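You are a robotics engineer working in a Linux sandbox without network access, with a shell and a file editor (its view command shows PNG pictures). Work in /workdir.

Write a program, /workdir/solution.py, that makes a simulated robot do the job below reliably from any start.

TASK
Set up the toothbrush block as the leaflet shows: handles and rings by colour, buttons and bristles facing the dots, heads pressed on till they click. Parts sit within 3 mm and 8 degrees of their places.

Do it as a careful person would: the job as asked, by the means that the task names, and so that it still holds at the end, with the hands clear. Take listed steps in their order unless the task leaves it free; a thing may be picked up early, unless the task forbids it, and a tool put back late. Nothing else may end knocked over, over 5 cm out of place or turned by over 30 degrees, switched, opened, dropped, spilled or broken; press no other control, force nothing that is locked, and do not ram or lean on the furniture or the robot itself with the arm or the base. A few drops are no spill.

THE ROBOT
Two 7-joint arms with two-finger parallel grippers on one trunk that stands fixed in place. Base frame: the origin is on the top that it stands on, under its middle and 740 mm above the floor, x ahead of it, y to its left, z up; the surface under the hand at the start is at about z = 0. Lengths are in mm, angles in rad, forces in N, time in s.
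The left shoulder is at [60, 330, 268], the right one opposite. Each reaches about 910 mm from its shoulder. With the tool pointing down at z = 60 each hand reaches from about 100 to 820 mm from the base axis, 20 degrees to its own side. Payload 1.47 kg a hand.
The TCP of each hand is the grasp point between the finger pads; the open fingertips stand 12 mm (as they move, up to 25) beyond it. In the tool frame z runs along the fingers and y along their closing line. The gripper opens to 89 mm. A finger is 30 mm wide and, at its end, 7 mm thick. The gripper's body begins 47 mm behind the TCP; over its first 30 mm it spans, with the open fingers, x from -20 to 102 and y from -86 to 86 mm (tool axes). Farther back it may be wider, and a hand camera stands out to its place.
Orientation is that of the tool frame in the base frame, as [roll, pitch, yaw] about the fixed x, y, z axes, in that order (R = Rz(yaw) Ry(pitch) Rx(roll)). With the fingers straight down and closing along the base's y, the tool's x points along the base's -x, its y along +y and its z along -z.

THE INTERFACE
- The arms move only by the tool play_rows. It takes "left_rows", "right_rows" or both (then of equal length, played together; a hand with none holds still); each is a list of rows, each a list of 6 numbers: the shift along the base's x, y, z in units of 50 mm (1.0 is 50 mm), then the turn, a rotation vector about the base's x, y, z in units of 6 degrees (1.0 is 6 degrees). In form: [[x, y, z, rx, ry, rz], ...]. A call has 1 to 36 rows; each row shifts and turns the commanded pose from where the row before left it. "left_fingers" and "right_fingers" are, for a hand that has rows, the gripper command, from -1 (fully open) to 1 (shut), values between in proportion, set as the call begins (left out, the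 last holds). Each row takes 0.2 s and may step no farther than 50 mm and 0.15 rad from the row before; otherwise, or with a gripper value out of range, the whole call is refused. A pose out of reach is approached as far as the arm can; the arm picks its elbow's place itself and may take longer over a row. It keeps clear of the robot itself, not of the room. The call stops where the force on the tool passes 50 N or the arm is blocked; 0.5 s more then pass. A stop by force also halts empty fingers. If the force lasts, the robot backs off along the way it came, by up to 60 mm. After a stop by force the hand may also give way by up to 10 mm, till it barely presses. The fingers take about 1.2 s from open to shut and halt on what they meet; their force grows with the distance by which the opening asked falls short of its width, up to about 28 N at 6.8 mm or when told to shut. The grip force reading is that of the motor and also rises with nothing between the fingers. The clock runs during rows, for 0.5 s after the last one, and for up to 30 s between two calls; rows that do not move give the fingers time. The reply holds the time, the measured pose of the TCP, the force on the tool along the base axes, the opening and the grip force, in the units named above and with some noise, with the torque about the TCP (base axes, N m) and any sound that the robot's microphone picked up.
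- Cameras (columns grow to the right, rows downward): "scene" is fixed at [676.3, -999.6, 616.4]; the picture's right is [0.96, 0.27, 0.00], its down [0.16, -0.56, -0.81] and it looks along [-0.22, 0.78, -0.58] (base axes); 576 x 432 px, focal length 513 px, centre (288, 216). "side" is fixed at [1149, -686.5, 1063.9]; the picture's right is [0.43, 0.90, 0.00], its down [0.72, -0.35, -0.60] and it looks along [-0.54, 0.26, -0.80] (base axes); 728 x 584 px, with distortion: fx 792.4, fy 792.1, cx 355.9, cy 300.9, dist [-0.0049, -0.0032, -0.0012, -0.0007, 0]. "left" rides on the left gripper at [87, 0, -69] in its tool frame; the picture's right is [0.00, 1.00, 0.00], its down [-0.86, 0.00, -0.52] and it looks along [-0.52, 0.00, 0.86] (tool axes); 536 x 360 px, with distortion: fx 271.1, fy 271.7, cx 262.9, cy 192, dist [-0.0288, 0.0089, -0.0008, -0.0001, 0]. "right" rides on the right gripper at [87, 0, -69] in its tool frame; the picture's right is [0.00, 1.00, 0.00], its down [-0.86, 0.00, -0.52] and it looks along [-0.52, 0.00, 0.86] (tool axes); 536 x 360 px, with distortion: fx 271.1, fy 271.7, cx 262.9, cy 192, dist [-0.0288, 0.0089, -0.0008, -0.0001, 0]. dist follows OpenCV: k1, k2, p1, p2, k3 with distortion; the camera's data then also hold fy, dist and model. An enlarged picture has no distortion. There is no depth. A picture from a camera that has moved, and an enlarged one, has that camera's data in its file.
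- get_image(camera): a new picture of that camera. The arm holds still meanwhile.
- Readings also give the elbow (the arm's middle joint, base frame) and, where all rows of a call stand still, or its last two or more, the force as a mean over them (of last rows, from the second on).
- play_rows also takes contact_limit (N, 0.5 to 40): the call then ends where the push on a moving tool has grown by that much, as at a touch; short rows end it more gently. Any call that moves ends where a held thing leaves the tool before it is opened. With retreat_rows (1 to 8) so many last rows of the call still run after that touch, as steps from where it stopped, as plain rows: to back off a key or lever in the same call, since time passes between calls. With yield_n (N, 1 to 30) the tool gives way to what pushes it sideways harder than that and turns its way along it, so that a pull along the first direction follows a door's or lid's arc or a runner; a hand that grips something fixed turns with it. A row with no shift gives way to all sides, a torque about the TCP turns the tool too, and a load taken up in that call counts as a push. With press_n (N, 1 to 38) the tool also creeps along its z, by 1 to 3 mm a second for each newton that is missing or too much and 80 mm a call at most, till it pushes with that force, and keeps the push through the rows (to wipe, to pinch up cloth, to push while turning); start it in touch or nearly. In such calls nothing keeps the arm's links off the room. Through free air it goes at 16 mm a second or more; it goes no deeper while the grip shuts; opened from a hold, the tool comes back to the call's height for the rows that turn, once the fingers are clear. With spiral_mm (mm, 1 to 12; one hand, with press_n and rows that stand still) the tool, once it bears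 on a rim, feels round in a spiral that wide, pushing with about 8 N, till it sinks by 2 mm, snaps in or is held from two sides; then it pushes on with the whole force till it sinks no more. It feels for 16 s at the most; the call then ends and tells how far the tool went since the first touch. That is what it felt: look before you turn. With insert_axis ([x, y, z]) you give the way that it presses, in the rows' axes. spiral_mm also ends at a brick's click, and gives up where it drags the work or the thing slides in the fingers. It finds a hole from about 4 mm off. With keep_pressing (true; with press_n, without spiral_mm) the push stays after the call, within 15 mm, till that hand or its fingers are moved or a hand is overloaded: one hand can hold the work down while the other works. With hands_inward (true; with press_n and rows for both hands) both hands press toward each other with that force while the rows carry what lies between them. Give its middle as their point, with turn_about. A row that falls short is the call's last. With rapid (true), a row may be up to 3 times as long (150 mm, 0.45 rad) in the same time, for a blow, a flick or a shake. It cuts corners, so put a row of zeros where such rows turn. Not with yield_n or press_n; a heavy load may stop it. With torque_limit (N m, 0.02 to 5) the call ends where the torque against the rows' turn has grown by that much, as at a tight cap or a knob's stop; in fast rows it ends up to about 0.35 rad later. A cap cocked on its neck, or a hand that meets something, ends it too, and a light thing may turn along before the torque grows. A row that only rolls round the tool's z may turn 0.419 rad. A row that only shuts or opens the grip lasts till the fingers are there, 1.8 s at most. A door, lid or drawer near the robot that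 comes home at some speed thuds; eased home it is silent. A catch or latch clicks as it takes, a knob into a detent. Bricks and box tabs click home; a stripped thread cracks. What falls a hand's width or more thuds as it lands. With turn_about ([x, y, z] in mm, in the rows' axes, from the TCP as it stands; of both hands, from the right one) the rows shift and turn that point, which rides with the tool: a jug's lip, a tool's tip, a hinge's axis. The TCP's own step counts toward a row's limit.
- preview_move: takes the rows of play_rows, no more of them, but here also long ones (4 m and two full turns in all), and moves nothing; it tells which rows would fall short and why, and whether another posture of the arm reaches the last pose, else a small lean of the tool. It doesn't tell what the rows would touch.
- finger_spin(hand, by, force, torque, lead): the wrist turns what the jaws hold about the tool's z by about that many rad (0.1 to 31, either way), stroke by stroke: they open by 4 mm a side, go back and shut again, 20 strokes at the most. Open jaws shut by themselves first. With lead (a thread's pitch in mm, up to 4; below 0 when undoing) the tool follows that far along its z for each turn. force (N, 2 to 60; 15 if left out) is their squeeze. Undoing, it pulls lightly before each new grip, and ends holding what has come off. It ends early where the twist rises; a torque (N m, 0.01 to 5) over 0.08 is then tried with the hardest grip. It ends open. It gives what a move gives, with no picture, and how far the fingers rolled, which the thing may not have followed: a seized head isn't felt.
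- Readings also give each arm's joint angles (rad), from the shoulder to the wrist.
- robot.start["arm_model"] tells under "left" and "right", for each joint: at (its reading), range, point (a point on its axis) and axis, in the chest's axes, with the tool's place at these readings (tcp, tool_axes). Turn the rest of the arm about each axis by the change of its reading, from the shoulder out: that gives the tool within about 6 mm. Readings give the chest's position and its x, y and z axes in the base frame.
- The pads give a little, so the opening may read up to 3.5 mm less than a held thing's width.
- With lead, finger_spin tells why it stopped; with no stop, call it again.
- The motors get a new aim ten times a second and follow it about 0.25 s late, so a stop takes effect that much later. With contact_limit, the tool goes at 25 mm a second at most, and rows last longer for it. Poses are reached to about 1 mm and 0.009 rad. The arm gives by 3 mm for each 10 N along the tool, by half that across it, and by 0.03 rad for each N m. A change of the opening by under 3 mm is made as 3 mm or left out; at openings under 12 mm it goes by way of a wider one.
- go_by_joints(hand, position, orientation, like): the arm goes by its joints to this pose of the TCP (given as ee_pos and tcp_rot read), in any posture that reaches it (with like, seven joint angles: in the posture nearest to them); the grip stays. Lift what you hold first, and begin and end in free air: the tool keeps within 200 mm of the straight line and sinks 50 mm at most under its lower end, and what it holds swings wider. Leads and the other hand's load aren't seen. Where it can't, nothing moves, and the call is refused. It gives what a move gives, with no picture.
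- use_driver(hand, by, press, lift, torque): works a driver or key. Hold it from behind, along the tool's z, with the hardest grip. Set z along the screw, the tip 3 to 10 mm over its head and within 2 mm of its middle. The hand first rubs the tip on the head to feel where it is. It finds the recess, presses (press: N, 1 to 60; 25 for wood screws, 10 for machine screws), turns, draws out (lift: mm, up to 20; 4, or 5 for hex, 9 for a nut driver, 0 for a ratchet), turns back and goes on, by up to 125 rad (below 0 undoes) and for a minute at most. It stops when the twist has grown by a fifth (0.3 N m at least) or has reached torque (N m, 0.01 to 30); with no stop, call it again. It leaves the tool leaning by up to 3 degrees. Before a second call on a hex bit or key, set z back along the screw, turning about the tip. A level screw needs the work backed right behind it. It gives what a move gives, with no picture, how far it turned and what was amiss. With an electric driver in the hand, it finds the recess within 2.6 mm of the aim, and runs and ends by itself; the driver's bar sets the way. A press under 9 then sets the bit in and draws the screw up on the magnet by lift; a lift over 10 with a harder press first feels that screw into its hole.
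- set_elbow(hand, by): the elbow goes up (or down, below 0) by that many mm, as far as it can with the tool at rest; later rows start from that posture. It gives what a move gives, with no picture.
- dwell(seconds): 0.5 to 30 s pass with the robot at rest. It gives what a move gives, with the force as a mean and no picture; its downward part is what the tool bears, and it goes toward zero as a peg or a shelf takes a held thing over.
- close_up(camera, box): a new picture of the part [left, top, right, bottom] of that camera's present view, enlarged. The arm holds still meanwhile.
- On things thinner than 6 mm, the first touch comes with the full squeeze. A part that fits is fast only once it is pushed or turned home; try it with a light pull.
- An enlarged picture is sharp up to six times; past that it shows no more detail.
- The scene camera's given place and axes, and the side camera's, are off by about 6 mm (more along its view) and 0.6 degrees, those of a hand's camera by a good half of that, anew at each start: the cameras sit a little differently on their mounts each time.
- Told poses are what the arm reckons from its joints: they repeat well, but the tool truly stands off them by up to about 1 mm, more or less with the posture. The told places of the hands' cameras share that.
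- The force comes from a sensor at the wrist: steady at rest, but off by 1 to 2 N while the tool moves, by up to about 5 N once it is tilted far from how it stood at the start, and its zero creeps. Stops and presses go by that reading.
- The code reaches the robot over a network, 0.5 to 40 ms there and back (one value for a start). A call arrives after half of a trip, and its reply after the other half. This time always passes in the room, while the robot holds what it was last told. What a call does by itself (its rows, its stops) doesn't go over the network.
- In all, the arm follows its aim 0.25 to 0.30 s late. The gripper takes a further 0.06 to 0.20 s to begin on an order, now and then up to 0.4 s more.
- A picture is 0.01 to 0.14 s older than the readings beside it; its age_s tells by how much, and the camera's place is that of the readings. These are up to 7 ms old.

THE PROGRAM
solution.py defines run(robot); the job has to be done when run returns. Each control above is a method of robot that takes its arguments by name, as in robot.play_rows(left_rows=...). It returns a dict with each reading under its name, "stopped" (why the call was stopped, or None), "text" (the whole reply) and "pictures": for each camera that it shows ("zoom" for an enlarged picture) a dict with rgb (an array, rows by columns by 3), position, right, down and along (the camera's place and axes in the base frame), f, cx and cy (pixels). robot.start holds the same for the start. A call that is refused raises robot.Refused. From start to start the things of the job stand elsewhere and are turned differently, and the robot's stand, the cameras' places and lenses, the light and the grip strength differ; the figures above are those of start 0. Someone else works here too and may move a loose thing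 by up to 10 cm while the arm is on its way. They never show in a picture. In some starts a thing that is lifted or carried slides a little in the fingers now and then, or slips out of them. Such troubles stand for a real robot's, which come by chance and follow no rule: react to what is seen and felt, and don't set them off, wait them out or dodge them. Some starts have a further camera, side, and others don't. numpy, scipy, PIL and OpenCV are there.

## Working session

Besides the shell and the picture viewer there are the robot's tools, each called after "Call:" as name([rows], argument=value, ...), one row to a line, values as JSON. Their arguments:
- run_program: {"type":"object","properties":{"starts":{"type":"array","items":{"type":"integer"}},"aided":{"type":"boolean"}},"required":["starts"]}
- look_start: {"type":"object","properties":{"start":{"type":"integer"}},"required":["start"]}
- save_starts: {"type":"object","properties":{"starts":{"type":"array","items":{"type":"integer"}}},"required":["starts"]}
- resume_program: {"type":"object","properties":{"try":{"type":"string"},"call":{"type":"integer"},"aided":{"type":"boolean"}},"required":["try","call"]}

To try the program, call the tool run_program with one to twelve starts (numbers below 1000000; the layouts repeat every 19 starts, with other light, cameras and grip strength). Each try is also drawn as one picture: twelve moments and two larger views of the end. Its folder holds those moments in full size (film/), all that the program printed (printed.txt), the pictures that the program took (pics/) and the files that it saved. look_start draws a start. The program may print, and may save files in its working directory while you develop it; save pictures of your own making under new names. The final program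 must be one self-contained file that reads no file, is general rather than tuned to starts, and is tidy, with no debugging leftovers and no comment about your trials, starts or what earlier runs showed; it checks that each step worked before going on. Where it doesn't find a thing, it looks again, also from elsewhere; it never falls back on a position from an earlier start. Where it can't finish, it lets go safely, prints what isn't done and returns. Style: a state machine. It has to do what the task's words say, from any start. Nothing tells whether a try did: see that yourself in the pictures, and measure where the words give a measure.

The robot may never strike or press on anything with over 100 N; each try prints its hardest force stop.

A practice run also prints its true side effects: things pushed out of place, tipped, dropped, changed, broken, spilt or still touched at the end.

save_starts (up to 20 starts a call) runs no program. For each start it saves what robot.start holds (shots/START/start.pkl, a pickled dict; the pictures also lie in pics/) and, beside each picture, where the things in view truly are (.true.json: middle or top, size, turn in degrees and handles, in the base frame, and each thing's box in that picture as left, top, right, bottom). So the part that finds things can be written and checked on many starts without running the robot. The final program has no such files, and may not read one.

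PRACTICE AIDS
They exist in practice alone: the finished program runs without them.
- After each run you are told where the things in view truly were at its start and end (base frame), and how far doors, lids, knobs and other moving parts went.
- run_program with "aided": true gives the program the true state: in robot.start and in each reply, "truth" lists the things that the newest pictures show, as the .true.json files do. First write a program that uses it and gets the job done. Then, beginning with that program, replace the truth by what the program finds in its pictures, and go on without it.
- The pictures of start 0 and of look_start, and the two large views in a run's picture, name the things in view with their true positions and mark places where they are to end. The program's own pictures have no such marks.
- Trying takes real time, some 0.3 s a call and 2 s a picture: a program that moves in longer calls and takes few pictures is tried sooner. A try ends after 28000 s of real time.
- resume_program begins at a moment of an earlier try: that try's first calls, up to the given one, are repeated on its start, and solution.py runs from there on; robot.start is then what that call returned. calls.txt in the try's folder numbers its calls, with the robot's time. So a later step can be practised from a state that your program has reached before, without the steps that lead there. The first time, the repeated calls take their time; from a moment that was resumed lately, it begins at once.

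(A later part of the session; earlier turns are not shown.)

```bash
cd /workdir && cat src/d_motion.py && cat x_dev.py x_cfg.py x_drop.py
```

```text
# --------------------------------------------------------------------------- moving the arms

CRUISE = 180.0      # fingers and loads pass over loose things at this height


class Arm:
    """One arm: its readings, and the calls that move it."""

    def __init__(self, robot, name):
        self.robot, self.name = robot, name
        chest = frame(robot.start["chest position"])
        chest[:3, :3] = np.array(robot.start["chest axes"]).T
        self.chain = Chain(robot.start["arm_model"][name], chest)
        self.mount = np.eye(4)      # the camera's true pose in its told one
        self.calibrated = False
        self.load = None            # the thing in the fingers
        self.load_pose = None       # its pose in the tool frame
        self.load_width = 0.0       # the opening at which it was taken
        self.trail = []             # the last postures that it came by, the latest first
        self.read(robot.start)
        self.rest = self.joints     # the posture in which it waits for the other arm

    def read(self, reply):
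        self.reply = reply
        turn = Rotation.from_euler("xyz", reply[self.name + "_tcp_rot"]).as_rotvec()
        self.pose = frame(reply[self.name + "_ee_pos"], turn)
        self.joints = np.array(reply[self.name + "_joint angles"])
        self.opening = reply[self.name + "_grip_width"]
        if self.load and self.opening < max(self.load_width - 8, 1):
            raise Lost(self.unload())

    def take(self, part, load_pose):
        self.load, self.load_pose, self.load_width = part, load_pose, self.opening
        part.last_seen, part.lifted, part.hunted = part.pose, True, False

    def unload(self):
        part, self.load = self.load, None
        part.pose = self.pose @ self.load_pose
        return part

    def load_foot(self):
        return (self.pose @ self.load_pose)[:3, 3]

    def heard(self, sound):
        return sound in self.reply.get("heard", "")

    def play(self, rows, **options):
        """Plays rows of shifts and turns; tells whether the call was stopped."""
        rows = np.array(rows, float) / np.repeat([50, 6 * DEG], 3)
        self.read(self.robot.play_rows(**{self.name + "_rows": rows.tolist()}, **options))
        return self.reply["stopped"] is not None

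    def shift(self, by, turn=(0, 0, 0), step=20.0, **options):
        count = int(np.clip(np.ceil(max(length(by) / step, length(turn) / 0.08)), 1, 36))
        return self.play([np.hstack([by, turn]) / count] * count, **options)

    def move(self, goal, **options):
        """Goes straight to a pose.  A turn too small for the arm to make is left out."""
        turn = turn_between(self.pose, goal)
        return self.shift(goal[:3, 3] - self.pose[:3, 3], turn * (length(turn) > 0.011), **options)

    def glide(self, goal, **options):
        if self.move(goal, **options) or length(goal[:3, 3] - self.pose[:3, 3]) > 4:
            raise Setback(f"the {self.name} hand did not get to its goal ({self.reply['stopped']})")

    def home_in(self, point, goal, within):
        """Nudges the tool till a point of its frame lies at the goal."""
        for _ in range(5):
            miss = goal - apply(self.pose, point)
            if length(miss) < within:
                break
            self.shift(miss * (1.0 if length(miss) > 1.5 else 0.7))

    def fingers(self, opening):
        order = float(np.clip(1 - 2 * opening / FULL_OPENING, -1, 1))
        self.play([np.zeros(6)], **{self.name + "_fingers": order})

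    def swing(self, joints):
        """Goes by the joints, in legs so short that the tool stays near a straight line."""
        legs = int(np.ceil(max(np.abs(joints - self.joints)[:6].max(), 0.01) / 0.9))
        for posture in np.linspace(self.joints, joints, legs + 1)[1:]:
            pose, trail = self.chain.forward(posture)[0][0], [self.joints, *self.trail[:4]]
            self.read(self.robot.go_by_joints(
                hand=self.name, position=pose[:3, 3].tolist(), like=posture.tolist(),
                orientation=Rotation.from_matrix(pose[:3, :3]).as_euler("xyz").tolist()))
            self.trail = trail
            if self.reply["stopped"]:
                raise Setback(f"the {self.name} arm was stopped on its way ({self.reply['stopped']})")

    def folded(self, bearing, wrist=0.0):
        """The posture with the hand drawn in, at that angle of the first joint."""
        azimuth = bearing * np.sign(self.chain.axes[0, 2])
        place = self.chain.shoulder * (1, 1, 0) + (230 * np.cos(azimuth), 230 * np.sin(azimuth), 540)
        joints = self.chain.solve(shifted(tool_down(azimuth), place)[None])[0][0]
        joints[6] = wrist
        return joints

    def postures(self, poses, seed=None):
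        """Postures for poses, and which are usable: not stretched, the camera off the forearm."""
        joints, sound = self.chain.solve(poses, seed)
        return joints, sound & (joints[:, 3] > 0.68) & (joints[:, 5] < 2.35) & (np.abs(joints[:, 4]) < 2.2)

    def link_balls(self, joints):
        """Spheres (n, m, 4) round upper arm, forearm and wrist."""
        points = self.chain.forward(joints)[1]
        shoulder, elbow, wrist = points[:, 1], points[:, 3], points[:, 4]
        middles = [(shoulder + elbow) / 2, elbow] + [elbow + part * (wrist - elbow) for part in (0.25, 0.5, 0.75, 1)]
        radii = np.broadcast_to(np.array([100.0, 100, 90, 80, 75, 75])[:, None], (len(points), 6, 1))
        return np.concatenate([np.stack(middles, 1), radii], 2)

    def column(self):
        return post(68, 0, 330, *self.chain.shoulder[:2])

    def solids(self, joints):
        """The whole arm in a posture, as the other arm has to keep off it."""
        tool = self.chain.forward(joints)[0][0]
        hand = [box((-58, 45), (-90, 90), (-290, 26)), box((45, 115), (-18, 18), (-130, -62))]
        return ([self.column(), post(118, 150, 345, *self.chain.shoulder[:2])] + [solid.at(tool) for solid in hand]
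                + [Solid(frame(ball[:3]), (0, 0, 0), pad=ball[3]) for ball in self.link_balls(joints)[0]])


def carried(poses, balls):
    """Spheres (m, 4) of a moving frame, at each of its poses (n, 4, 4)."""
    middles = balls[:, :3] @ np.swapaxes(poses[:, :3, :3], 1, 2) + poses[:, None, :3, 3]
    return np.concatenate([middles, np.broadcast_to(balls[:, 3:], (*middles.shape[:2], 1))], 2)


def gaps(balls, solids):
    """The least gap between each set of spheres (n, m, 4) and the solids, up to 50 mm."""
    least = np.full(len(balls), 50.0)
    middles = balls[..., :3].mean(1)
    reach = (length(balls[..., :3] - middles[:, None]) + balls[..., 3]).max(1, initial=0)
    for solid in solids:
        near = np.flatnonzero(solid.distance(middles) - reach < least)
        if len(near):
            least[near] = np.minimum(least[near], (solid.distance(balls[near, :, :3]) - balls[near, :, 3]).min(1))
    return least


class Room:
    """Everything that an arm has to keep off, and the ways round it."""

    BEARINGS = circle(1, 0, 24)

    def __init__(self, arms, things):
        self.arms, self.things = arms, things
        self.limits = np.full(len(self.BEARINGS), np.inf)

    def other(self, arm):
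        return self.arms[1 - self.arms.index(arm)]

    def fence(self, leaflet):
        """A wall may stand right behind the leaflet: the arms go no farther that way than it or their own sweep."""
        taken = np.vstack([apply(leaflet.pose, rectangle((-210, 210), (-96, 96), 0, 96))]
                          + [circle(235, 0, 24, *arm.chain.shoulder[:2]) for arm in self.arms])
        behind = self.BEARINGS @ leaflet.pose[:3, 1] > np.cos(25 * DEG)
        self.limits = np.where(behind, (taken @ self.BEARINGS.T).max(0), np.inf)

    def solids(self, arm, without=(), now=False):
        """What an arm has to keep off: now, or once the other arm has gone to rest."""
        other = self.other(arm)
        return (POLE + [arm.column()] + other.solids(other.joints if now else other.rest)
                + [solid for thing in self.things if thing not in without for solid in thing.solids()])

    def obstacles(self, arm, now=False):
        """What a travelling arm has to keep off, with the things that it cannot be sure of."""
        ghosts = [solid for thing in self.things if thing.pose is None for solid in thing.ghost]
        return self.solids(arm, [arm.load], now) + ghosts

    def clearance(self, arm, joints, hand, solids):
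        """The least gap that the arm, with the spheres of its hand, keeps in each posture."""
        sets = carried(arm.chain.forward(joints)[0], hand), arm.link_balls(joints)
        ends = np.concatenate([sets[0][:, ::3], sets[1]], 1)
        to_wall = (self.limits - ends[..., :3] @ self.BEARINGS.T - ends[..., 3:]).min((1, 2), initial=50)
        apart = [solid for solid in solids if length((solid.pose[:3, 3] - arm.chain.shoulder)[:2]) > 1]
        return np.minimum(np.minimum(gaps(sets[0], solids), gaps(sets[1], apart)), to_wall + 15)

    def hand_balls(self, arm):
        balls = [BODY_BALLS, finger_balls(arm.opening)]
        if arm.load:
            balls.append(carried(arm.load_pose[None], arm.load.kind.balls())[0])
        return np.vstack(balls)

    def stations(self, arm, tools):
        """Postures for tool poses, and which of them the arm can take up with room to spare."""
        postures, usable = arm.postures(tools)
        usable[usable] = self.clearance(arm, postures[usable], self.hand_balls(arm), self.obstacles(arm)) > 22
        return postures, usable

    def route(self, arm, goal):
        """The shortest clear way to a posture, high over the loose things, as a list of postures; or None."""
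        hand, ends = self.hand_balls(arm), np.array([arm.joints, goal])
        solids = self.obstacles(arm, now=True) + [box((-2000, 2000), (-2000, 2000), (-100, CRUISE - 20))]
        detours = [up * UP + aside for up in (60, 140, 240) for aside in [np.zeros(3), *circle(100, 0, 6)]]
        stops = []
        for joints in np.linspace(*ends, 3):
            pose = arm.chain.forward(joints)[0][0]
            postures, usable = arm.postures(np.array([shifted(pose, detour) for detour in detours]), joints)
            stops += [*postures[usable], arm.folded(joints[0], joints[6]), arm.folded(joints[0])]
        stops = np.vstack([ends, np.array(stops)[self.clearance(arm, np.array(stops), hand, solids) > 18]])
        at_ends = self.clearance(arm, ends, hand, solids)

        @functools.cache
        def free(a, b):
            line = np.linspace(stops[a], stops[b], 3 + int(np.abs(stops[a] - stops[b]).max() / 0.04))
            allowed = np.minimum(18, (at_ends - 2 + 20 * np.abs(line[:, None] - ends)[..., :6].max(2)).min(1))
            return np.all(self.clearance(arm, line, hand, solids) > allowed)

        efforts = 0.3 + length(stops[:, None, :6] - stops[:, :6])
        while (onward := dijkstra(efforts.T, indices=1, return_predecessors=True)[1])[0] >= 0:
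            way = [0]
            while way[-1] != 1 and free(way[-1], onward[way[-1]]):
                way.append(onward[way[-1]])
            if way[-1] == 1:
                return stops[way[1:]]
            efforts[way[-1], onward[way[-1]]] = np.inf
        return None

    def follow(self, arm, goal):
        """Takes an arm to a posture; tells whether there was a way."""
        route = self.route(arm, goal) if np.abs(goal - arm.joints).max() > 0.02 else []
        try:
            for joints in [] if route is None else route:
                arm.swing(joints)
        except arm.robot.Refused:
            return False
        return route is not None

    def reach(self, arm, *goals):
        """Takes an arm to the first posture that it can get to.  With an empty hand it may first go back a way."""
        return any(self.follow(arm, start) and any(self.follow(arm, goal) for goal in goals)
                   for start in [arm.joints] + ([] if arm.load else arm.trail))

    def travel(self, arm, *goals):
        """Takes an arm to one of the postures, once the other has gone to rest."""
        other = self.other(arm)
        if np.abs(other.rest - other.joints).max() > 0.15 and not self.follow(other, other.rest):
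            if not (self.reach(arm, arm.rest) and self.reach(other, other.rest)):
                raise Setback("the arms stand in each other's way")
        if not self.reach(arm, *goals):
            raise Setback(f"the {arm.name} arm finds no clear way")

    def choose_rests(self):
        """Each arm is to wait folded, turned as far from the things as it can."""
        places = np.array([thing.pose[:3, 3] for thing in self.things
                           if thing.pose is not None and thing.kind is not LEAFLET] + [np.zeros(3)])
        for arm in self.arms:
            best = -np.inf
            for way in (-1, 1):
                bearings = np.arange(arm.joints[0], way * 2.4, way * 0.1)
                postures = np.array([arm.folded(bearing) for bearing in [arm.joints[0], *bearings]])
                clear = self.clearance(arm, postures, self.hand_balls(arm), self.solids(arm)) > 20
                for joints in postures[np.logical_and.accumulate(clear)]:
                    spare = length((arm.chain.forward(joints)[0][0, :3, 3] - places)[:, :2]).min()
                    if min(spare, 340) > best:
                        best, arm.rest = min(spare, 340), joints


import pickle, traceback, sys
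TRUTH={}; LOG=[]; CALLS=[0]; CAP=2700; T0=time.time()
def nearest_truth(thing,pose):
    key=thing.name.split()[-1]
    c=[t for L in TRUTH.values() for t in L if t['name'].endswith(key) and (key not in('handle','ring') or t['name'].startswith(thing.colour))]
    return min(c,key=lambda t:length(np.array(t['centre'])-apply(pose,UP*thing.kind.height/2))) if c else None
def terr(thing,pose):
    t=nearest_truth(thing,pose); m=apply(pose,(0,-1.*(thing.kind is HEAD),thing.kind.height/2))
    if t is None: return '@%s y%.1f t%.1f'%(' '.join('%.1f'%x for x in m),yaw_of(pose)/DEG,tilt_of(pose)/DEG)
    return 'err %s y%.1f t%.1f/%s'%(' '.join('%.1f'%x for x in m-t['centre']), wrapped(yaw_of(pose)-t['yaw']*DEG,thing.kind.period or 1e-9)/DEG, tilt_of(pose)/DEG,t['tilt'])
class Spy:
    def __init__(s,r): s.r=r; s.start=r.start; s.Refused=r.Refused; s.note(r.start)
    def note(s,rep):
        for n in {t['name'] for t in rep.get('truth',())}: TRUTH[n]=[t for t in rep['truth'] if t['name']==n]
    def __getattr__(s,n):
        def f(**k):
            if time.time()-T0>CAP: raise KeyboardInterrupt('dev cap')
            rep=getattr(s.r,n)(**k); s.note(rep); CALLS[0]+=1
            if 'clock' in rep:
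                h=k.get('hand') or ('left' if 'left_rows' in k else 'right')
                x={a[:70]:str(b)[:90] for a,b in rep.items() if not a.startswith(('left_','right_','chest','stopped')) and 'allow' not in a and 'so far' not in a and a not in('text','truth','pictures','clock')}
                if x or rep['stopped'] or 'press_n' in k or k.get('contact_limit') in(4,18,24,30) or k.get(h+'_fingers')==1:
                    print('    #%d'%CALLS[0],sys._getframe(3).f_code.co_name,{a:b for a,b in k.items() if a in('contact_limit','press_n')} or '',rep[h+'_ee_pos'],'F',rep[h+'_wrist_force'],'w',rep[h+'_grip_width'],(rep['stopped'] or '').replace('the force on the tool changed by as much as was asked','TOUCH').split('; the commanded')[0],x or '')
            return rep
        return f
def slim(v):
    if not hasattr(v,'jpg'): v.jpg=cv2.imencode('.jpg',v.rgb,[cv2.IMWRITE_JPEG_QUALITY,96,cv2.IMWRITE_JPEG_SAMPLING_FACTOR,cv2.IMWRITE_JPEG_SAMPLING_FACTOR_444])[1]
    return {k:x for k,x in v.__dict__.items() if k not in('tones','paints','fingers','rgb')}|{'fingers':[f.__dict__ for f in v.fingers]}
def spy_fit(fn):
    def g(thing,pose,views,blockers=(),ways=ON_TABLE,reach=8.,*a,**k):
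        f=fn(thing,pose,views,blockers,ways,reach,*a,**k); by=sys._getframe(1).f_code.co_name
        if by not in('recognise','spot_large','calibrate','find_button','fit_held') and sys._getframe(2).f_code.co_name not in('recognise','fit_held'):
            LOG.append(dict(name=thing.name,colour=thing.colour,by=by,pose=pose,views=[slim(v) for v in views],blockers=[b.__dict__ for b in blockers],ways=ways,reach=reach,out=f.pose,truth=nearest_truth(thing,f.pose)))
            print('  [%d] #%d'%(len(LOG)-1,CALLS[0]),by,thing.name.replace("brush's ",''),len(views),'p%.2f s%.2f sh%.2f'%(f.painted,f.sharp,f.share),'d',*(f.pose-pose)[:3,3].round(1),terr(thing,f.pose))
        return f
    return g
fit=spy_fit(fit); recognise=spy_fit(recognise)
_held=fit_held
def fit_held(part,views,blockers,felt):
    def see_held(): return spy_fit(lambda *a:_held(part,views,blockers,felt))(part,part.pose,views,blockers,np.zeros((5,6)),2 if felt else 9)
    return (lambda:see_held())()
def spy_state(n):
    fn=getattr(Job,n)
    def g(self):
        print(n.upper(),self.part.name if self.part else '','#%d'%CALLS[0],'%ds'%(time.time()-T0))
        try: r=fn(self)
        except Setback: raise
        except Exception: print(traceback.format_exc()); raise
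        if n=='make_plan' and r is State.PICK:
            p=self.plan; print('  plan',p.arm.name,'%.1f'%p.cost,tuple(p.hold.__dict__.values()),'lean %.0f'%(180-tilt_of(p.grip)/DEG),p.over_part.round(1),p.over_goal.round(1),'' if p.base else 'RELAY %s'%p.goal[:3,3].round())
        if n=='measure' and self.part and self.part.pose is not None and length((self.part.base.pose@self.part.seat-self.part.pose)[:3,3])<30:
            P=inverse(self.part.base.pose@self.part.seat)@self.part.pose; print('  seat',P[:3,3].round(1),('y%.1f'%(self.twist(self.part)/DEG))*bool(self.part.kind.period)+('/%.1f'%(self.twist(self.part.base)/DEG))*(self.part.kind is HEAD),r)
        return r
    setattr(Job,n,g)
for st in State:
    if st.value: spy_state(st.value)
def run(robot):
    try: Job(Spy(robot)).run()
    except BaseException: print(traceback.format_exc())
    pickle.dump(LOG[:400],open('log.pkl','wb')); print(' '*3000)
SEED=1; DROPS={2:1,3:1,4:2,5:2,6:1,7:1,8:1}; ONLY=[]; CAP=6000

# practice only: drops parts on purpose, to exercise the recovery
_place=Job.place; _init=Job.__init__; _measure=Job.measure; _survey=Job.survey; MOST_SETBACKS=80
def init(self,robot):
    _init(self,robot); self.rng=np.random.default_rng(int(abs(robot.start['left_ee_pos'][0])*10)+SEED); P=self.parts
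    self.drops={P[i].name:n for i,n in DROPS.items()}
    if ONLY: self.parts=[P[i] for i in ONLY]
def place(self):
    arm,part,rng=self.arm,self.part,self.rng
    if self.drops.get(part.name) and self.plan.base:
        self.drops[part.name]-=1; phase=rng.choice(['lift','lift','travel','travel','over'])
        if phase=='travel':
            r=self.room.route(arm,self.plan.over_goal)
            if r is not None: arm.swing(arm.joints+(r[0]-arm.joints)*rng.uniform(.3,.9))
        elif phase!='lift': self.room.travel(arm,self.plan.over_goal)
        if phase=='lineup': arm.glide(raised(self.plan.goal,part.kind.lead+rng.uniform(25,40))@inverse(arm.load_pose))
        else: arm.shift(np.zeros(3),rng.normal(0,7*DEG,3)*(1,1,0))
        print('DROP:',part.name,phase,arm.load_foot().round())
        arm.fingers(arm.opening+12); arm.shift(15*UP); arm.fingers(0)
    return _place(self)
def skip(self,part):
    print('SKIP:',part.name); self.parts.remove(part)
    for p in list(self.parts):
        if p.base is part: skip(self,p)
def measure(self):
    if ONLY and self.heads[0] in self.parts: self.parts=[p for p in self.parts if p.kind is not HEAD]
    if self.part in self.parts and self.part.attempts>12 and not self.part.done: skip(self,self.part)
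    return _measure(self)
def survey(self):
    try: return _survey(self)
    except Setback as e:
        for p in list(self.parts):
            if p.name in str(e) and 'not found' in str(e) and p in self.parts:
                p.gone=getattr(p,'gone',0)+1
                if p.gone>0: skip(self,p)
        raise
Job.__init__,Job.place,Job.measure,Job.survey=init,place,measure,survey
```

```bash
cd /workdir && ls runs/045_start55 runs/045_start56; wc runs/045_start5*/printed.txt; tail -n 120 runs/045_start55/printed.txt | cut -c1-200
```

```text
runs/045_start55:
calls.txt
film
film.png
log.pkl
pics
printed.txt
solution.py

runs/045_start56:
calls.txt
film
film.png
log.pkl
pics
printed.txt
solution.py
   892  13105  73982 runs/045_start54/printed.txt
  1328  22837 129975 runs/045_start55/printed.txt
  1076  16664  93800 runs/045_start56/printed.txt
  3296  52606 297757 total
  [969] #1798 spot_parts pink head 1 p0.99 s0.71 sh0.23 d -0.4 -1.1 3.3 err 21.7 -149.8 -19.4 y-154.5 t95.5/133
  [970] #1799 spot_parts pink head 1 p0.67 s0.51 sh0.81 d -7.6 -4.4 0.8 err 17.7 11.7 -19.4 y62.4 t91.3/133
  [971] #1800 spot_parts pink head 1 p0.69 s0.33 sh0.57 d 2.5 9.3 0.0 err 17.2 7.7 -19.1 y-88.0 t90.0/133
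  [972] #1801 spot_parts pink head 1 p0.32 s0.28 sh0.43 d -6.1 -2.9 0.0 err 4.3 111.1 -18.7 y-2.4 t90.0/133
  [973] #1802 spot_parts pink head 1 p0.41 s0.17 sh1.00 d -2.5 -6.2 -0.0 err -46.2 -78.3 8.3 y-138.3 t0.0/133
  [974] #1803 spot_parts pink head 1 p0.41 s0.14 sh1.00 d -7.3 -6.3 0.0 err -26.4 -181.9 8.3 y175.6 t0.0/133
  [975] #1804 spot_parts pink head 1 p0.58 s0.38 sh0.98 d 5.3 -6.3 2.8 err 17.2 -163.5 -9.5 y171.5 t94.7/133
  [976] #1805 spot_parts pink head 1 p0.68 s0.42 sh0.85 d -2.0 -1.2 0.9 err 11.7 3.7 -9.5 y38.5 t91.5/133
  [977] #1806 spot_parts pink head 1 p0.54 s0.29 sh0.99 d 2.6 7.6 -0.1 err 4.4 -11.8 -9.1 y-86.5 t89.8/133
  [978] #1807 spot_parts pink head 1 p0.43 s0.37 sh1.00 d -8.9 -10.7 -0.1 err 24.7 -36.7 -8.7 y-134.2 t89.9/133
  [979] #1808 spot_parts pink head 1 p0.41 s0.21 sh1.00 d 0.5 -2.9 0.0 err -56.2 -89.9 18.3 y-139.6 t0.0/133
  [980] #1809 spot_parts pink head 1 p0.39 s0.13 sh1.00 d -5.7 -6.2 0.0 err -36.8 -190.8 18.3 y175.4 t0.0/133
  [981] #1810 spot_parts pink head 1 p0.81 s0.35 sh1.00 d 2.9 5.2 -1.7 err 1.7 10.0 10.5 y47.0 t87.1/133
  [982] #1811 spot_parts pink head 1 p0.49 s0.30 sh0.97 d -1.7 -3.9 -0.3 err 4.9 17.3 10.5 y-151.8 t89.5/133
  [983] #1812 spot_parts pink head 1 p0.61 s0.20 sh1.00 d -0.6 9.8 0.1 err -21.7 17.3 10.8 y140.8 t90.2/133
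  [984] #1813 spot_parts pink head 1 p0.44 s0.23 sh1.00 d -2.5 1.6 -1.6 err -30.7 -62.1 10.5 y-155.8 t87.4/133
  [985] #1814 spot_parts pink head 1 p0.38 s0.21 sh1.00 d -1.7 -5.4 0.0 err -76.8 -113.4 38.3 y-112.9 t0.0/133
  [986] #1815 spot_parts pink head 1 p0.34 s0.16 sh1.00 d -7.1 -4.1 -0.0 err -60.2 -207.5 38.3 y121.1 t0.0/133
  [987] #1819 spot_parts pink head 1 p0.89 s0.78 sh0.19 d -1.0 -2.3 0.7 err 106.1 -16.9 -19.1 y-75.5 t91.1/133
  [988] #1820 spot_parts pink head 1 p0.84 s0.40 sh0.71 d 2.0 0.6 0.1 err -5.8 9.1 -19.5 y82.5 t90.1/133
  [989] #1821 spot_parts pink head 1 p0.73 s0.38 sh0.89 d -1.1 3.0 -0.7 err 93.8 87.4 -19.5 y-134.0 t88.8/133
  [990] #1822 spot_parts pink head 1 p0.75 s0.39 sh0.94 d 0.1 3.1 -0.0 err 96.0 61.3 8.3 y158.3 t0.0/133
  [991] #1823 spot_parts pink head 1 p0.69 s0.52 sh0.52 d 4.5 -6.8 -0.2 err 96.8 73.5 -18.6 y-4.1 t89.6/133
  [992] #1824 spot_parts pink head 1 p0.59 s0.36 sh1.00 d -2.1 4.6 -0.0 err 7.8 -15.4 8.3 y-110.1 t0.0/133
  [993] #1825 spot_parts pink head 1 p0.40 s0.13 sh1.00 d -8.5 -8.9 -0.0 err 126.3 72.7 -138.7 y123.8 t0.0/1
  [994] #1826 spot_parts pink head 1 p0.83 s0.82 sh0.08 d -4.3 -2.2 0.0 err 238.8 -35.2 -138.7 y7.1 t0.0/1
  [995] #1827 spot_parts pink head 1 p0.73 s0.58 sh0.79 d 1.8 -2.1 0.1 err -1.6 5.6 -8.6 y162.2 t90.1/133
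  [996] #1828 spot_parts pink head 1 p0.74 s0.41 sh0.95 d 0.7 1.9 -0.0 err 96.7 54.0 18.3 y154.7 t0.0/133
  [997] #1829 spot_parts pink head 1 p0.77 s0.39 sh0.85 d -3.8 0.9 1.2 err 95.1 80.4 -9.4 y-133.3 t92.1/133
  [998] #1830 spot_parts pink head 1 p0.66 s0.48 sh0.72 d 1.8 0.9 -0.7 err 91.5 58.4 -8.4 y-26.4 t88.9/133
  [999] #1831 spot_parts pink head 1 p0.43 s0.26 sh1.00 d -3.8 1.1 0.2 err 27.2 -1.7 -9.3 y-17.5 t90.3/133
  [1000] #1832 spot_parts pink head 1 p0.54 s0.30 sh1.00 d -8.4 9.8 -0.0 err 14.1 -28.3 18.3 y-152.3 t0.0/133
  [1001] #1833 spot_parts pink head 1 p0.87 s0.81 sh0.08 d -4.9 -2.9 0.0 err 232.2 -38.9 -128.7 y6.9 t0.0/1
  [1002] #1834 spot_parts pink head 1 p0.39 s0.12 sh1.00 d -3.2 -12.0 -0.0 err 122.6 65.6 -128.7 y122.6 t0.0/1
  [1003] #1835 spot_parts pink head 1 p0.81 s0.60 sh1.00 d 0.7 2.6 -0.2 err 3.3 -1.7 11.3 y156.7 t89.6/133
  [1004] #1836 spot_parts pink head 1 p0.39 s0.22 sh1.00 d 3.2 -4.7 -0.7 err 115.1 92.9 10.6 y-36.7 t88.9/133
  [1005] #1837 spot_parts pink head 1 p0.73 s0.31 sh0.74 d 3.2 1.8 -0.1 err 94.2 59.6 10.5 y-107.5 t89.9/133
  [1006] #1838 spot_parts pink head 1 p0.39 s0.21 sh1.00 d 1.5 -1.6 2.1 err 36.2 -11.2 10.7 y-32.2 t93.5/133
  [1007] #1839 spot_parts pink head 1 p0.74 s0.36 sh0.94 d 3.1 0.4 0.0 err 97.2 39.9 38.3 y-58.2 t0.0/133
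  [1008] #1840 spot_parts pink head 1 p0.41 s0.25 sh1.00 d -7.1 8.2 0.0 err 21.7 -42.2 38.3 y-174.5 t0.0/133
  [1009] #1841 spot_parts pink head 1 p0.35 s0.15 sh1.00 d -6.4 -5.6 -0.0 err 222.5 -46.3 -108.7 y107.6 t0.0/1
  [1010] #1842 spot_parts pink head 1 p0.38 s0.13 sh1.00 d 2.6 7.5 0.0 err 124.6 70.5 -108.7 y178.2 t0.0/1
  [1011] #1847 spot_parts pink head 1 p0.99 s0.68 sh0.18 d -8.8 6.0 1.0 err 154.6 69.0 -166.1 y-2.4 t91.7/1
  [1012] #1848 spot_parts pink head 1 p0.75 s0.58 sh0.08 d 1.9 8.9 -0.2 err 157.0 68.4 -166.5 y36.3 t89.7/1
  [1013] #1849 spot_parts pink head 1 p0.71 s0.39 sh0.38 d -8.8 4.4 0.4 err 119.3 100.3 -165.7 y140.6 t90.6/1
  [1014] #1850 spot_parts pink head 1 p0.66 s0.69 sh0.31 d -5.6 8.1 0.0 err 108.1 151.9 -18.8 y-136.5 t90.1/133
  [1015] #1851 spot_parts pink head 1 p0.28 s0.29 sh1.00 d 7.9 3.7 -0.0 err 105.5 181.8 8.3 y39.6 t0.0/133
  [1016] #1852 spot_parts pink head 1 p0.89 s0.51 sh0.33 d -6.8 2.8 0.8 err 143.9 80.0 -156.5 y47.9 t91.3/1
  [1017] #1853 spot_parts pink head 1 p0.48 s0.25 sh0.46 d 3.3 -1.0 0.2 err 149.9 70.8 -156.5 y45.8 t90.3/1
  [1018] #1854 spot_parts pink head 1 p0.51 s0.29 sh0.59 d 3.6 3.8 -0.6 err 139.7 92.7 -156.2 y177.9 t89.0/1
  [1019] #1855 spot_parts pink head 1 p0.67 s0.55 sh0.45 d 5.1 1.7 0.4 err 106.5 157.1 -9.3 y-100.9 t90.7/133
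  [1020] #1856 spot_parts pink head 1 p0.31 s0.29 sh1.00 d 8.5 -1.8 -0.0 err 103.9 182.3 18.3 y83.7 t0.0/133
  [1021] #1857 spot_parts pink head 1 p0.56 s0.41 sh0.80 d 0.0 -3.3 0.4 err 187.7 103.7 10.6 y-81.2 t90.7/133
  [1022] #1858 spot_parts pink head 1 p0.44 s0.34 sh0.81 d 6.6 -5.2 -0.3 err 156.9 125.4 10.8 y162.9 t89.5/133
  [1023] #1859 spot_parts pink head 1 p0.47 s0.31 sh0.94 d -1.1 -2.3 1.3 err -94.0 307.9 10.6 y-41.0 t92.2/133
  [1024] #1860 spot_parts pink head 1 p0.53 s0.36 sh0.83 d -5.5 4.9 -1.3 err 160.4 122.4 11.1 y-136.2 t87.9/133
  [1025] #1865 spot_parts pink head 1 p0.32 s0.22 sh0.82 d -2.4 5.0 -0.3 err -21.0 -609.3 -166.4 y-118.7 t89.6/1
  [1026] #1866 spot_parts pink head 1 p0.40 s0.26 sh0.86 d -2.0 -0.4 0.0 err 70.0 -250.5 -138.7 y85.5 t0.0/1
  [1027] #1867 spot_parts pink head 1 p0.42 s0.26 sh0.11 d -3.8 -4.0 -0.0 err -266.9 -331.6 -18.0 y73.4 t90.0/133
  [1028] #1868 spot_parts pink head 1 p0.36 s0.12 sh0.96 d 7.8 -5.1 -0.1 err 11.1 -175.0 -19.5 y-53.7 t89.8/133
  [1029] #1869 spot_parts pink head 1 p0.32 s0.25 sh0.83 d -3.0 6.3 0.2 err -18.9 -599.3 -156.4 y-117.7 t90.4/1
  [1030] #1870 spot_parts pink head 1 p0.36 s0.23 sh1.00 d -1.9 1.4 -0.0 err 70.1 -248.7 -128.7 y87.4 t0.0/1
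  [1031] #1871 spot_parts pink head 1 p0.35 s0.17 sh1.00 d 1.3 0.1 -0.2 err 55.5 -231.0 -136.5 y34.3 t89.6/1
  [1032] #1872 spot_parts pink head 1 p0.54 s0.08 sh0.36 d 10.3 6.3 -0.1 err -360.1 -462.0 11.2 y-82.8 t89.8/133
  [1033] #1873 spot_parts pink head 1 p0.48 s0.08 sh0.32 d -1.3 -1.9 0.2 err -368.7 -467.3 11.5 y-99.9 t90.3/133
  [1034] #1874 spot_parts pink head 1 p0.44 s0.00 sh0.11 d 1.6 7.9 0.1 err -498.8 -514.4 11.8 y-118.9 t90.1/133
  [1035] #1875 spot_parts pink head 1 p0.34 s0.15 sh1.00 d -0.1 -2.6 -0.0 err 69.9 -249.9 -108.7 y-74.3 t0.0/1
  [1036] #1880 spot_parts pink head 1 p0.39 s0.36 sh0.20 d -0.9 -6.6 -0.3 err 192.2 -212.9 -166.5 y76.3 t89.5/1
  [1037] #1881 spot_parts pink head 1 p0.58 s0.53 sh0.10 d 0.9 -2.8 0.1 err 196.3 -208.4 -165.8 y90.9 t90.1/1
  [1038] #1882 spot_parts pink head 1 p0.31 s0.51 sh0.08 d -0.2 4.2 0.2 err 181.3 -208.1 -166.5 y43.2 t90.3/1
  [1039] #1883 spot_parts pink head 1 p0.33 s0.33 sh0.07 d -5.3 6.6 0.2 err 223.0 -238.6 -166.5 y-121.0 t90.3/1
  [1040] #1884 spot_parts pink head 1 p0.08 s0.26 sh0.06 d 11.7 -10.7 0.0 err 124.7 -143.7 -138.7 y-1.9 t0.0/1
  [1041] #1885 spot_parts pink head 1 p0.65 s0.60 sh0.37 d -2.5 1.1 0.0 err -505.4 234.0 8.3 y-23.3 t0.0/133
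  [1042] #1886 spot_parts pink head 1 p0.93 s0.83 sh0.09 d -2.9 -1.1 -0.5 err 176.9 -191.8 -156.5 y68.3 t89.1/1
  [1043] #1887 spot_parts pink head 1 p0.34 s0.34 sh0.04 d 3.5 -2.3 -0.2 err 213.8 -228.6 -154.5 y59.3 t89.7/1
  [1044] #1888 spot_parts pink head 1 p0.86 s0.61 sh0.12 d 5.3 3.1 0.2 err -549.9 239.3 -9.2 y115.4 t90.3/133
  [1045] #1889 spot_parts pink head 1 p0.53 s0.50 sh0.09 d 1.1 0.2 -0.1 err 165.2 -189.5 -156.3 y79.3 t89.9/1
  [1046] #1890 spot_parts pink head 1 p0.43 s0.33 sh0.05 d 7.8 -5.6 0.0 err 103.0 -120.6 -128.7 y169.0 t0.0/1
  [1047] #1891 spot_parts pink head 1 p0.69 s0.56 sh0.39 d -3.5 1.5 0.0 err -500.4 240.2 18.3 y-13.1 t0.0/133
  [1048] #1892 spot_parts pink head 1 p0.33 s0.20 sh1.00 d 6.5 -6.0 0.0 err -146.9 324.8 18.3 y-157.9 t0.0/133
  [1049] #1893 spot_parts pink head 1 p0.54 s0.16 sh0.82 d 2.4 -2.9 -0.0 err 88.9 -36.8 18.3 y85.9 t0.0/133
  [1050] #1894 spot_parts pink head 1 p0.61 s0.19 sh1.00 d -0.4 2.5 -0.6 err 92.8 154.3 10.5 y111.3 t89.0/133
  [1051] #1895 spot_parts pink head 1 p0.58 s0.22 sh1.00 d 8.6 -8.1 0.5 err 90.5 155.4 11.3 y-149.1 t90.8/133
  [1052] #1896 spot_parts pink head 1 p0.54 s0.30 sh0.71 d 1.9 9.0 -0.4 err -27.3 272.8 10.6 y-4.7 t89.3/133
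  [1053] #1897 spot_parts pink head 1 p0.56 s0.37 sh1.00 d -3.2 3.4 -0.9 err -48.3 257.0 11.5 y-157.1 t88.4/133
  [1054] #1898 spot_parts pink head 1 p0.33 s0.33 sh0.03 d 6.1 -3.1 -0.0 err 68.4 -82.1 -108.7 y159.9 t0.0/1
  [1055] #1899 spot_parts pink head 1 p0.64 s0.71 sh0.24 d 8.2 -0.7 -0.0 err -487.6 250.4 38.3 y70.5 t0.0/133
  [1056] #1900 spot_parts pink head 1 p0.44 s0.28 sh1.00 d 5.6 2.8 -0.0 err -77.4 281.9 38.3 y156.0 t0.0/133
  [1057] #1907 spot_parts pink head 1 p0.36 s0.32 sh1.00 d -1.3 -2.5 2.0 err -96.6 731.9 -19.5 y-91.3 t93.4/133
  [1058] #1908 spot_parts pink head 1 p0.42 s0.30 sh1.00 d -6.2 3.8 3.0 err -153.3 789.3 -19.3 y-108.9 t95.1/133
  [1059] #1909 spot_parts pink head 1 p0.36 s0.26 sh1.00 d -2.7 1.2 1.3 err -303.7 650.2 -19.5 y91.1 t92.1/133
  [1060] #1910 spot_parts pink head 1 p0.36 s0.34 sh1.00 d -7.2 5.7 1.0 err -126.9 763.3 -18.3 y-160.0 t91.6/133
Traceback (most recent call last):
  File "solution.py", line 2096, in run
    try: Job(Spy(robot)).run()
         ~~~~~~~~~~~~~~~~~~~^^
  File "solution.py", line 1646, in run
    state = getattr(self, state.value)()
  File "solution.py", line 2129, in survey
    try: return _survey(self)
                ~~~~~~~^^^^^^
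  File "solution.py", line 2084, in g
    try: r=fn(self)
           ~~^^^^^^
  File "solution.py", line 1733, in survey
    self.look_for(arm, view, list(alike), thoroughly=count >= 3)
    ~~~~~~~~~~~~~^^^^^^^^^^^^^^^^^^^^^^^^^^^^^^^^^^^^^^^^^^^^^^^
  File "solution.py", line 1752, in look_for
    self.eyes.spot_parts(arm, view, alike, [raised(standing(kind), level), raised(fallen(kind), level)])
    ~~~~~~~~~~~~~~~~~~~~^^^^^^^^^^^^^^^^^^^^^^^^^^^^^^^^^^^^^^^^^^^^^^^^^^^^^^^^^^^^^^^^^^^^^^^^^^^^^^^^
  File "solution.py", line 1254, in spot_parts
    close = self.zoom(arm, apply(pose, kind.corners), 14)
  File "solution.py", line 1186, in zoom
    reply = self.robot.close_up(camera=arm.name, box=np.hstack([middle - half, middle + half]).tolist())
  File "solution.py", line 2055, in f
    if time.time()-T0>CAP: raise KeyboardInterrupt('dev cap')
                           ^^^^^^^^^^^^^^^^^^^^^^^^^^^^^^^^^^
KeyboardInterrupt: dev cap

                                                                                                                                                                                                        
```

```bash
cd /workdir && grep -v "spot_parts" runs/045_start55/printed.txt | grep -n "DROP\|^[A-Z]*: " | cut -c1-150; echo; grep -v "spot_parts" runs/045_start56/printed.txt | grep -n "DROP\|^[A-Z]*: " | cut -c1-150 | uniq -f1 -c
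```

```text
52:DROP: teal ring over [ 247. -323.  197.]
55:PLACE: the teal ring is not where it was expected
71:MEASURE: the teal ring is not where it was expected
113:DROP: pink ring travel [ 495. -355.  266.]
116:PLACE: the pink ring is not where it was expected
157:DROP: teal brush's head travel [ 298. -336.  216.]
160:PLACE: the teal brush's head is not where it was expected
181:DROP: teal brush's head over [ 243. -316.  196.]
187:PLACE: the right hand did not get to its goal (stopped in row 1 (right hand): the force on the tool changed by as much as was asked; the commanded
213:MEASURE: the teal ring is not where it was expected
232:MEASURE: the teal handle is not where it was expected
307:PICK: the right hand did not get to its goal (stopped in row 15 (right hand): the force on the tool changed by as much as was asked; the commanded
325:SKIP: teal ring
326:SKIP: teal brush's head
327:SKIP: teal brush's cover
328:SURVEY: not found: teal ring, teal brush's head
348:PICK: the right hand did not get to its goal (stopped in row 15 (right hand): the force on the tool changed by as much as was asked; the commanded
368:PICK: the right hand did not get to its goal (stopped in row 15 (right hand): the force on the tool changed by as much as was asked; the commanded
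388:PICK: the right hand did not get to its goal (stopped in row 15 (right hand): the force on the tool changed by as much as was asked; the commanded
408:PICK: the right hand did not get to its goal (stopped in row 15 (right hand): the force on the tool changed by as much as was asked; the commanded
428:PICK: the right hand did not get to its goal (stopped in row 15 (right hand): the force on the tool changed by as much as was asked; the commanded
448:PICK: the right hand did not get to its goal (stopped in row 15 (right hand): the force on the tool changed by as much as was asked; the commanded
468:PICK: the right hand did not get to its goal (stopped in row 15 (right hand): the force on the tool changed by as much as was asked; the commanded
488:PICK: the right hand did not get to its goal (stopped in row 15 (right hand): the force on the tool changed by as much as was asked; the commanded
508:PICK: the right hand did not get to its goal (stopped in row 15 (right hand): the force on the tool changed by as much as was asked; the commanded
519:SKIP: teal handle
529:DROP: pink brush's head lift [ 511. -482.  183.]
532:PLACE: the pink brush's head is not where it was expected
547:MEASURE: the pink brush's head is not where it was expected

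      1 52:DROP: teal ring lift [ 557. -321.  180.]
      1 55:PLACE: the teal ring is not where it was expected
      1 97:DROP: pink ring travel [ 505. -310.  264.]
      1 100:PLACE: the pink ring is not where it was expected
      1 141:DROP: teal brush's head lift [ 476. -382.  182.]
      1 144:PLACE: the teal brush's head is not where it was expected
      1 191:DROP: teal brush's head travel [ 230. -247.  199.]
      1 194:PLACE: the teal brush's head is not where it was expected
      9 212:DRAG: the right arm finds no clear way
      1 377:SKIP: teal brush's head
      1 378:SKIP: teal brush's cover
      1 388:DROP: pink brush's head lift [ 435. -342.  183.]
      1 391:PLACE: the pink brush's head is not where it was expected
      1 423:DROP: pink brush's head travel [ 287. -227.  193.]
      1 425:PLACE: the pink brush's head is not where it was expected
      1 495:DROP: pink brush's cover lift [ 693. -318.  181.]
      1 498:PLACE: the pink brush's cover is not where it was expected
      1 515:PICK: the right hand did not get to its goal (stopped in row 4 (right hand): the force on the tool changed by as much as was asked; the commanded 
      1 532:PICK: the right hand did not get to its goal (stopped in row 5 (right hand): the force on the tool changed by as much as was asked; the commanded 
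      2 549:PICK: the right hand did not get to its goal (stopped in row 8 (right hand): the force on the tool changed by as much as was asked; the commanded 
      2 594:MEASURE: the pink brush's cover is not where it was expected
      1 650:DROP: tube travel [ 276. -134.  196.]
      1 653:PLACE: the tube is not where it was expected
      1 737:PLACE: the tube does not go into its seat
      1 786:PICK: the tube is not where it was expected
```

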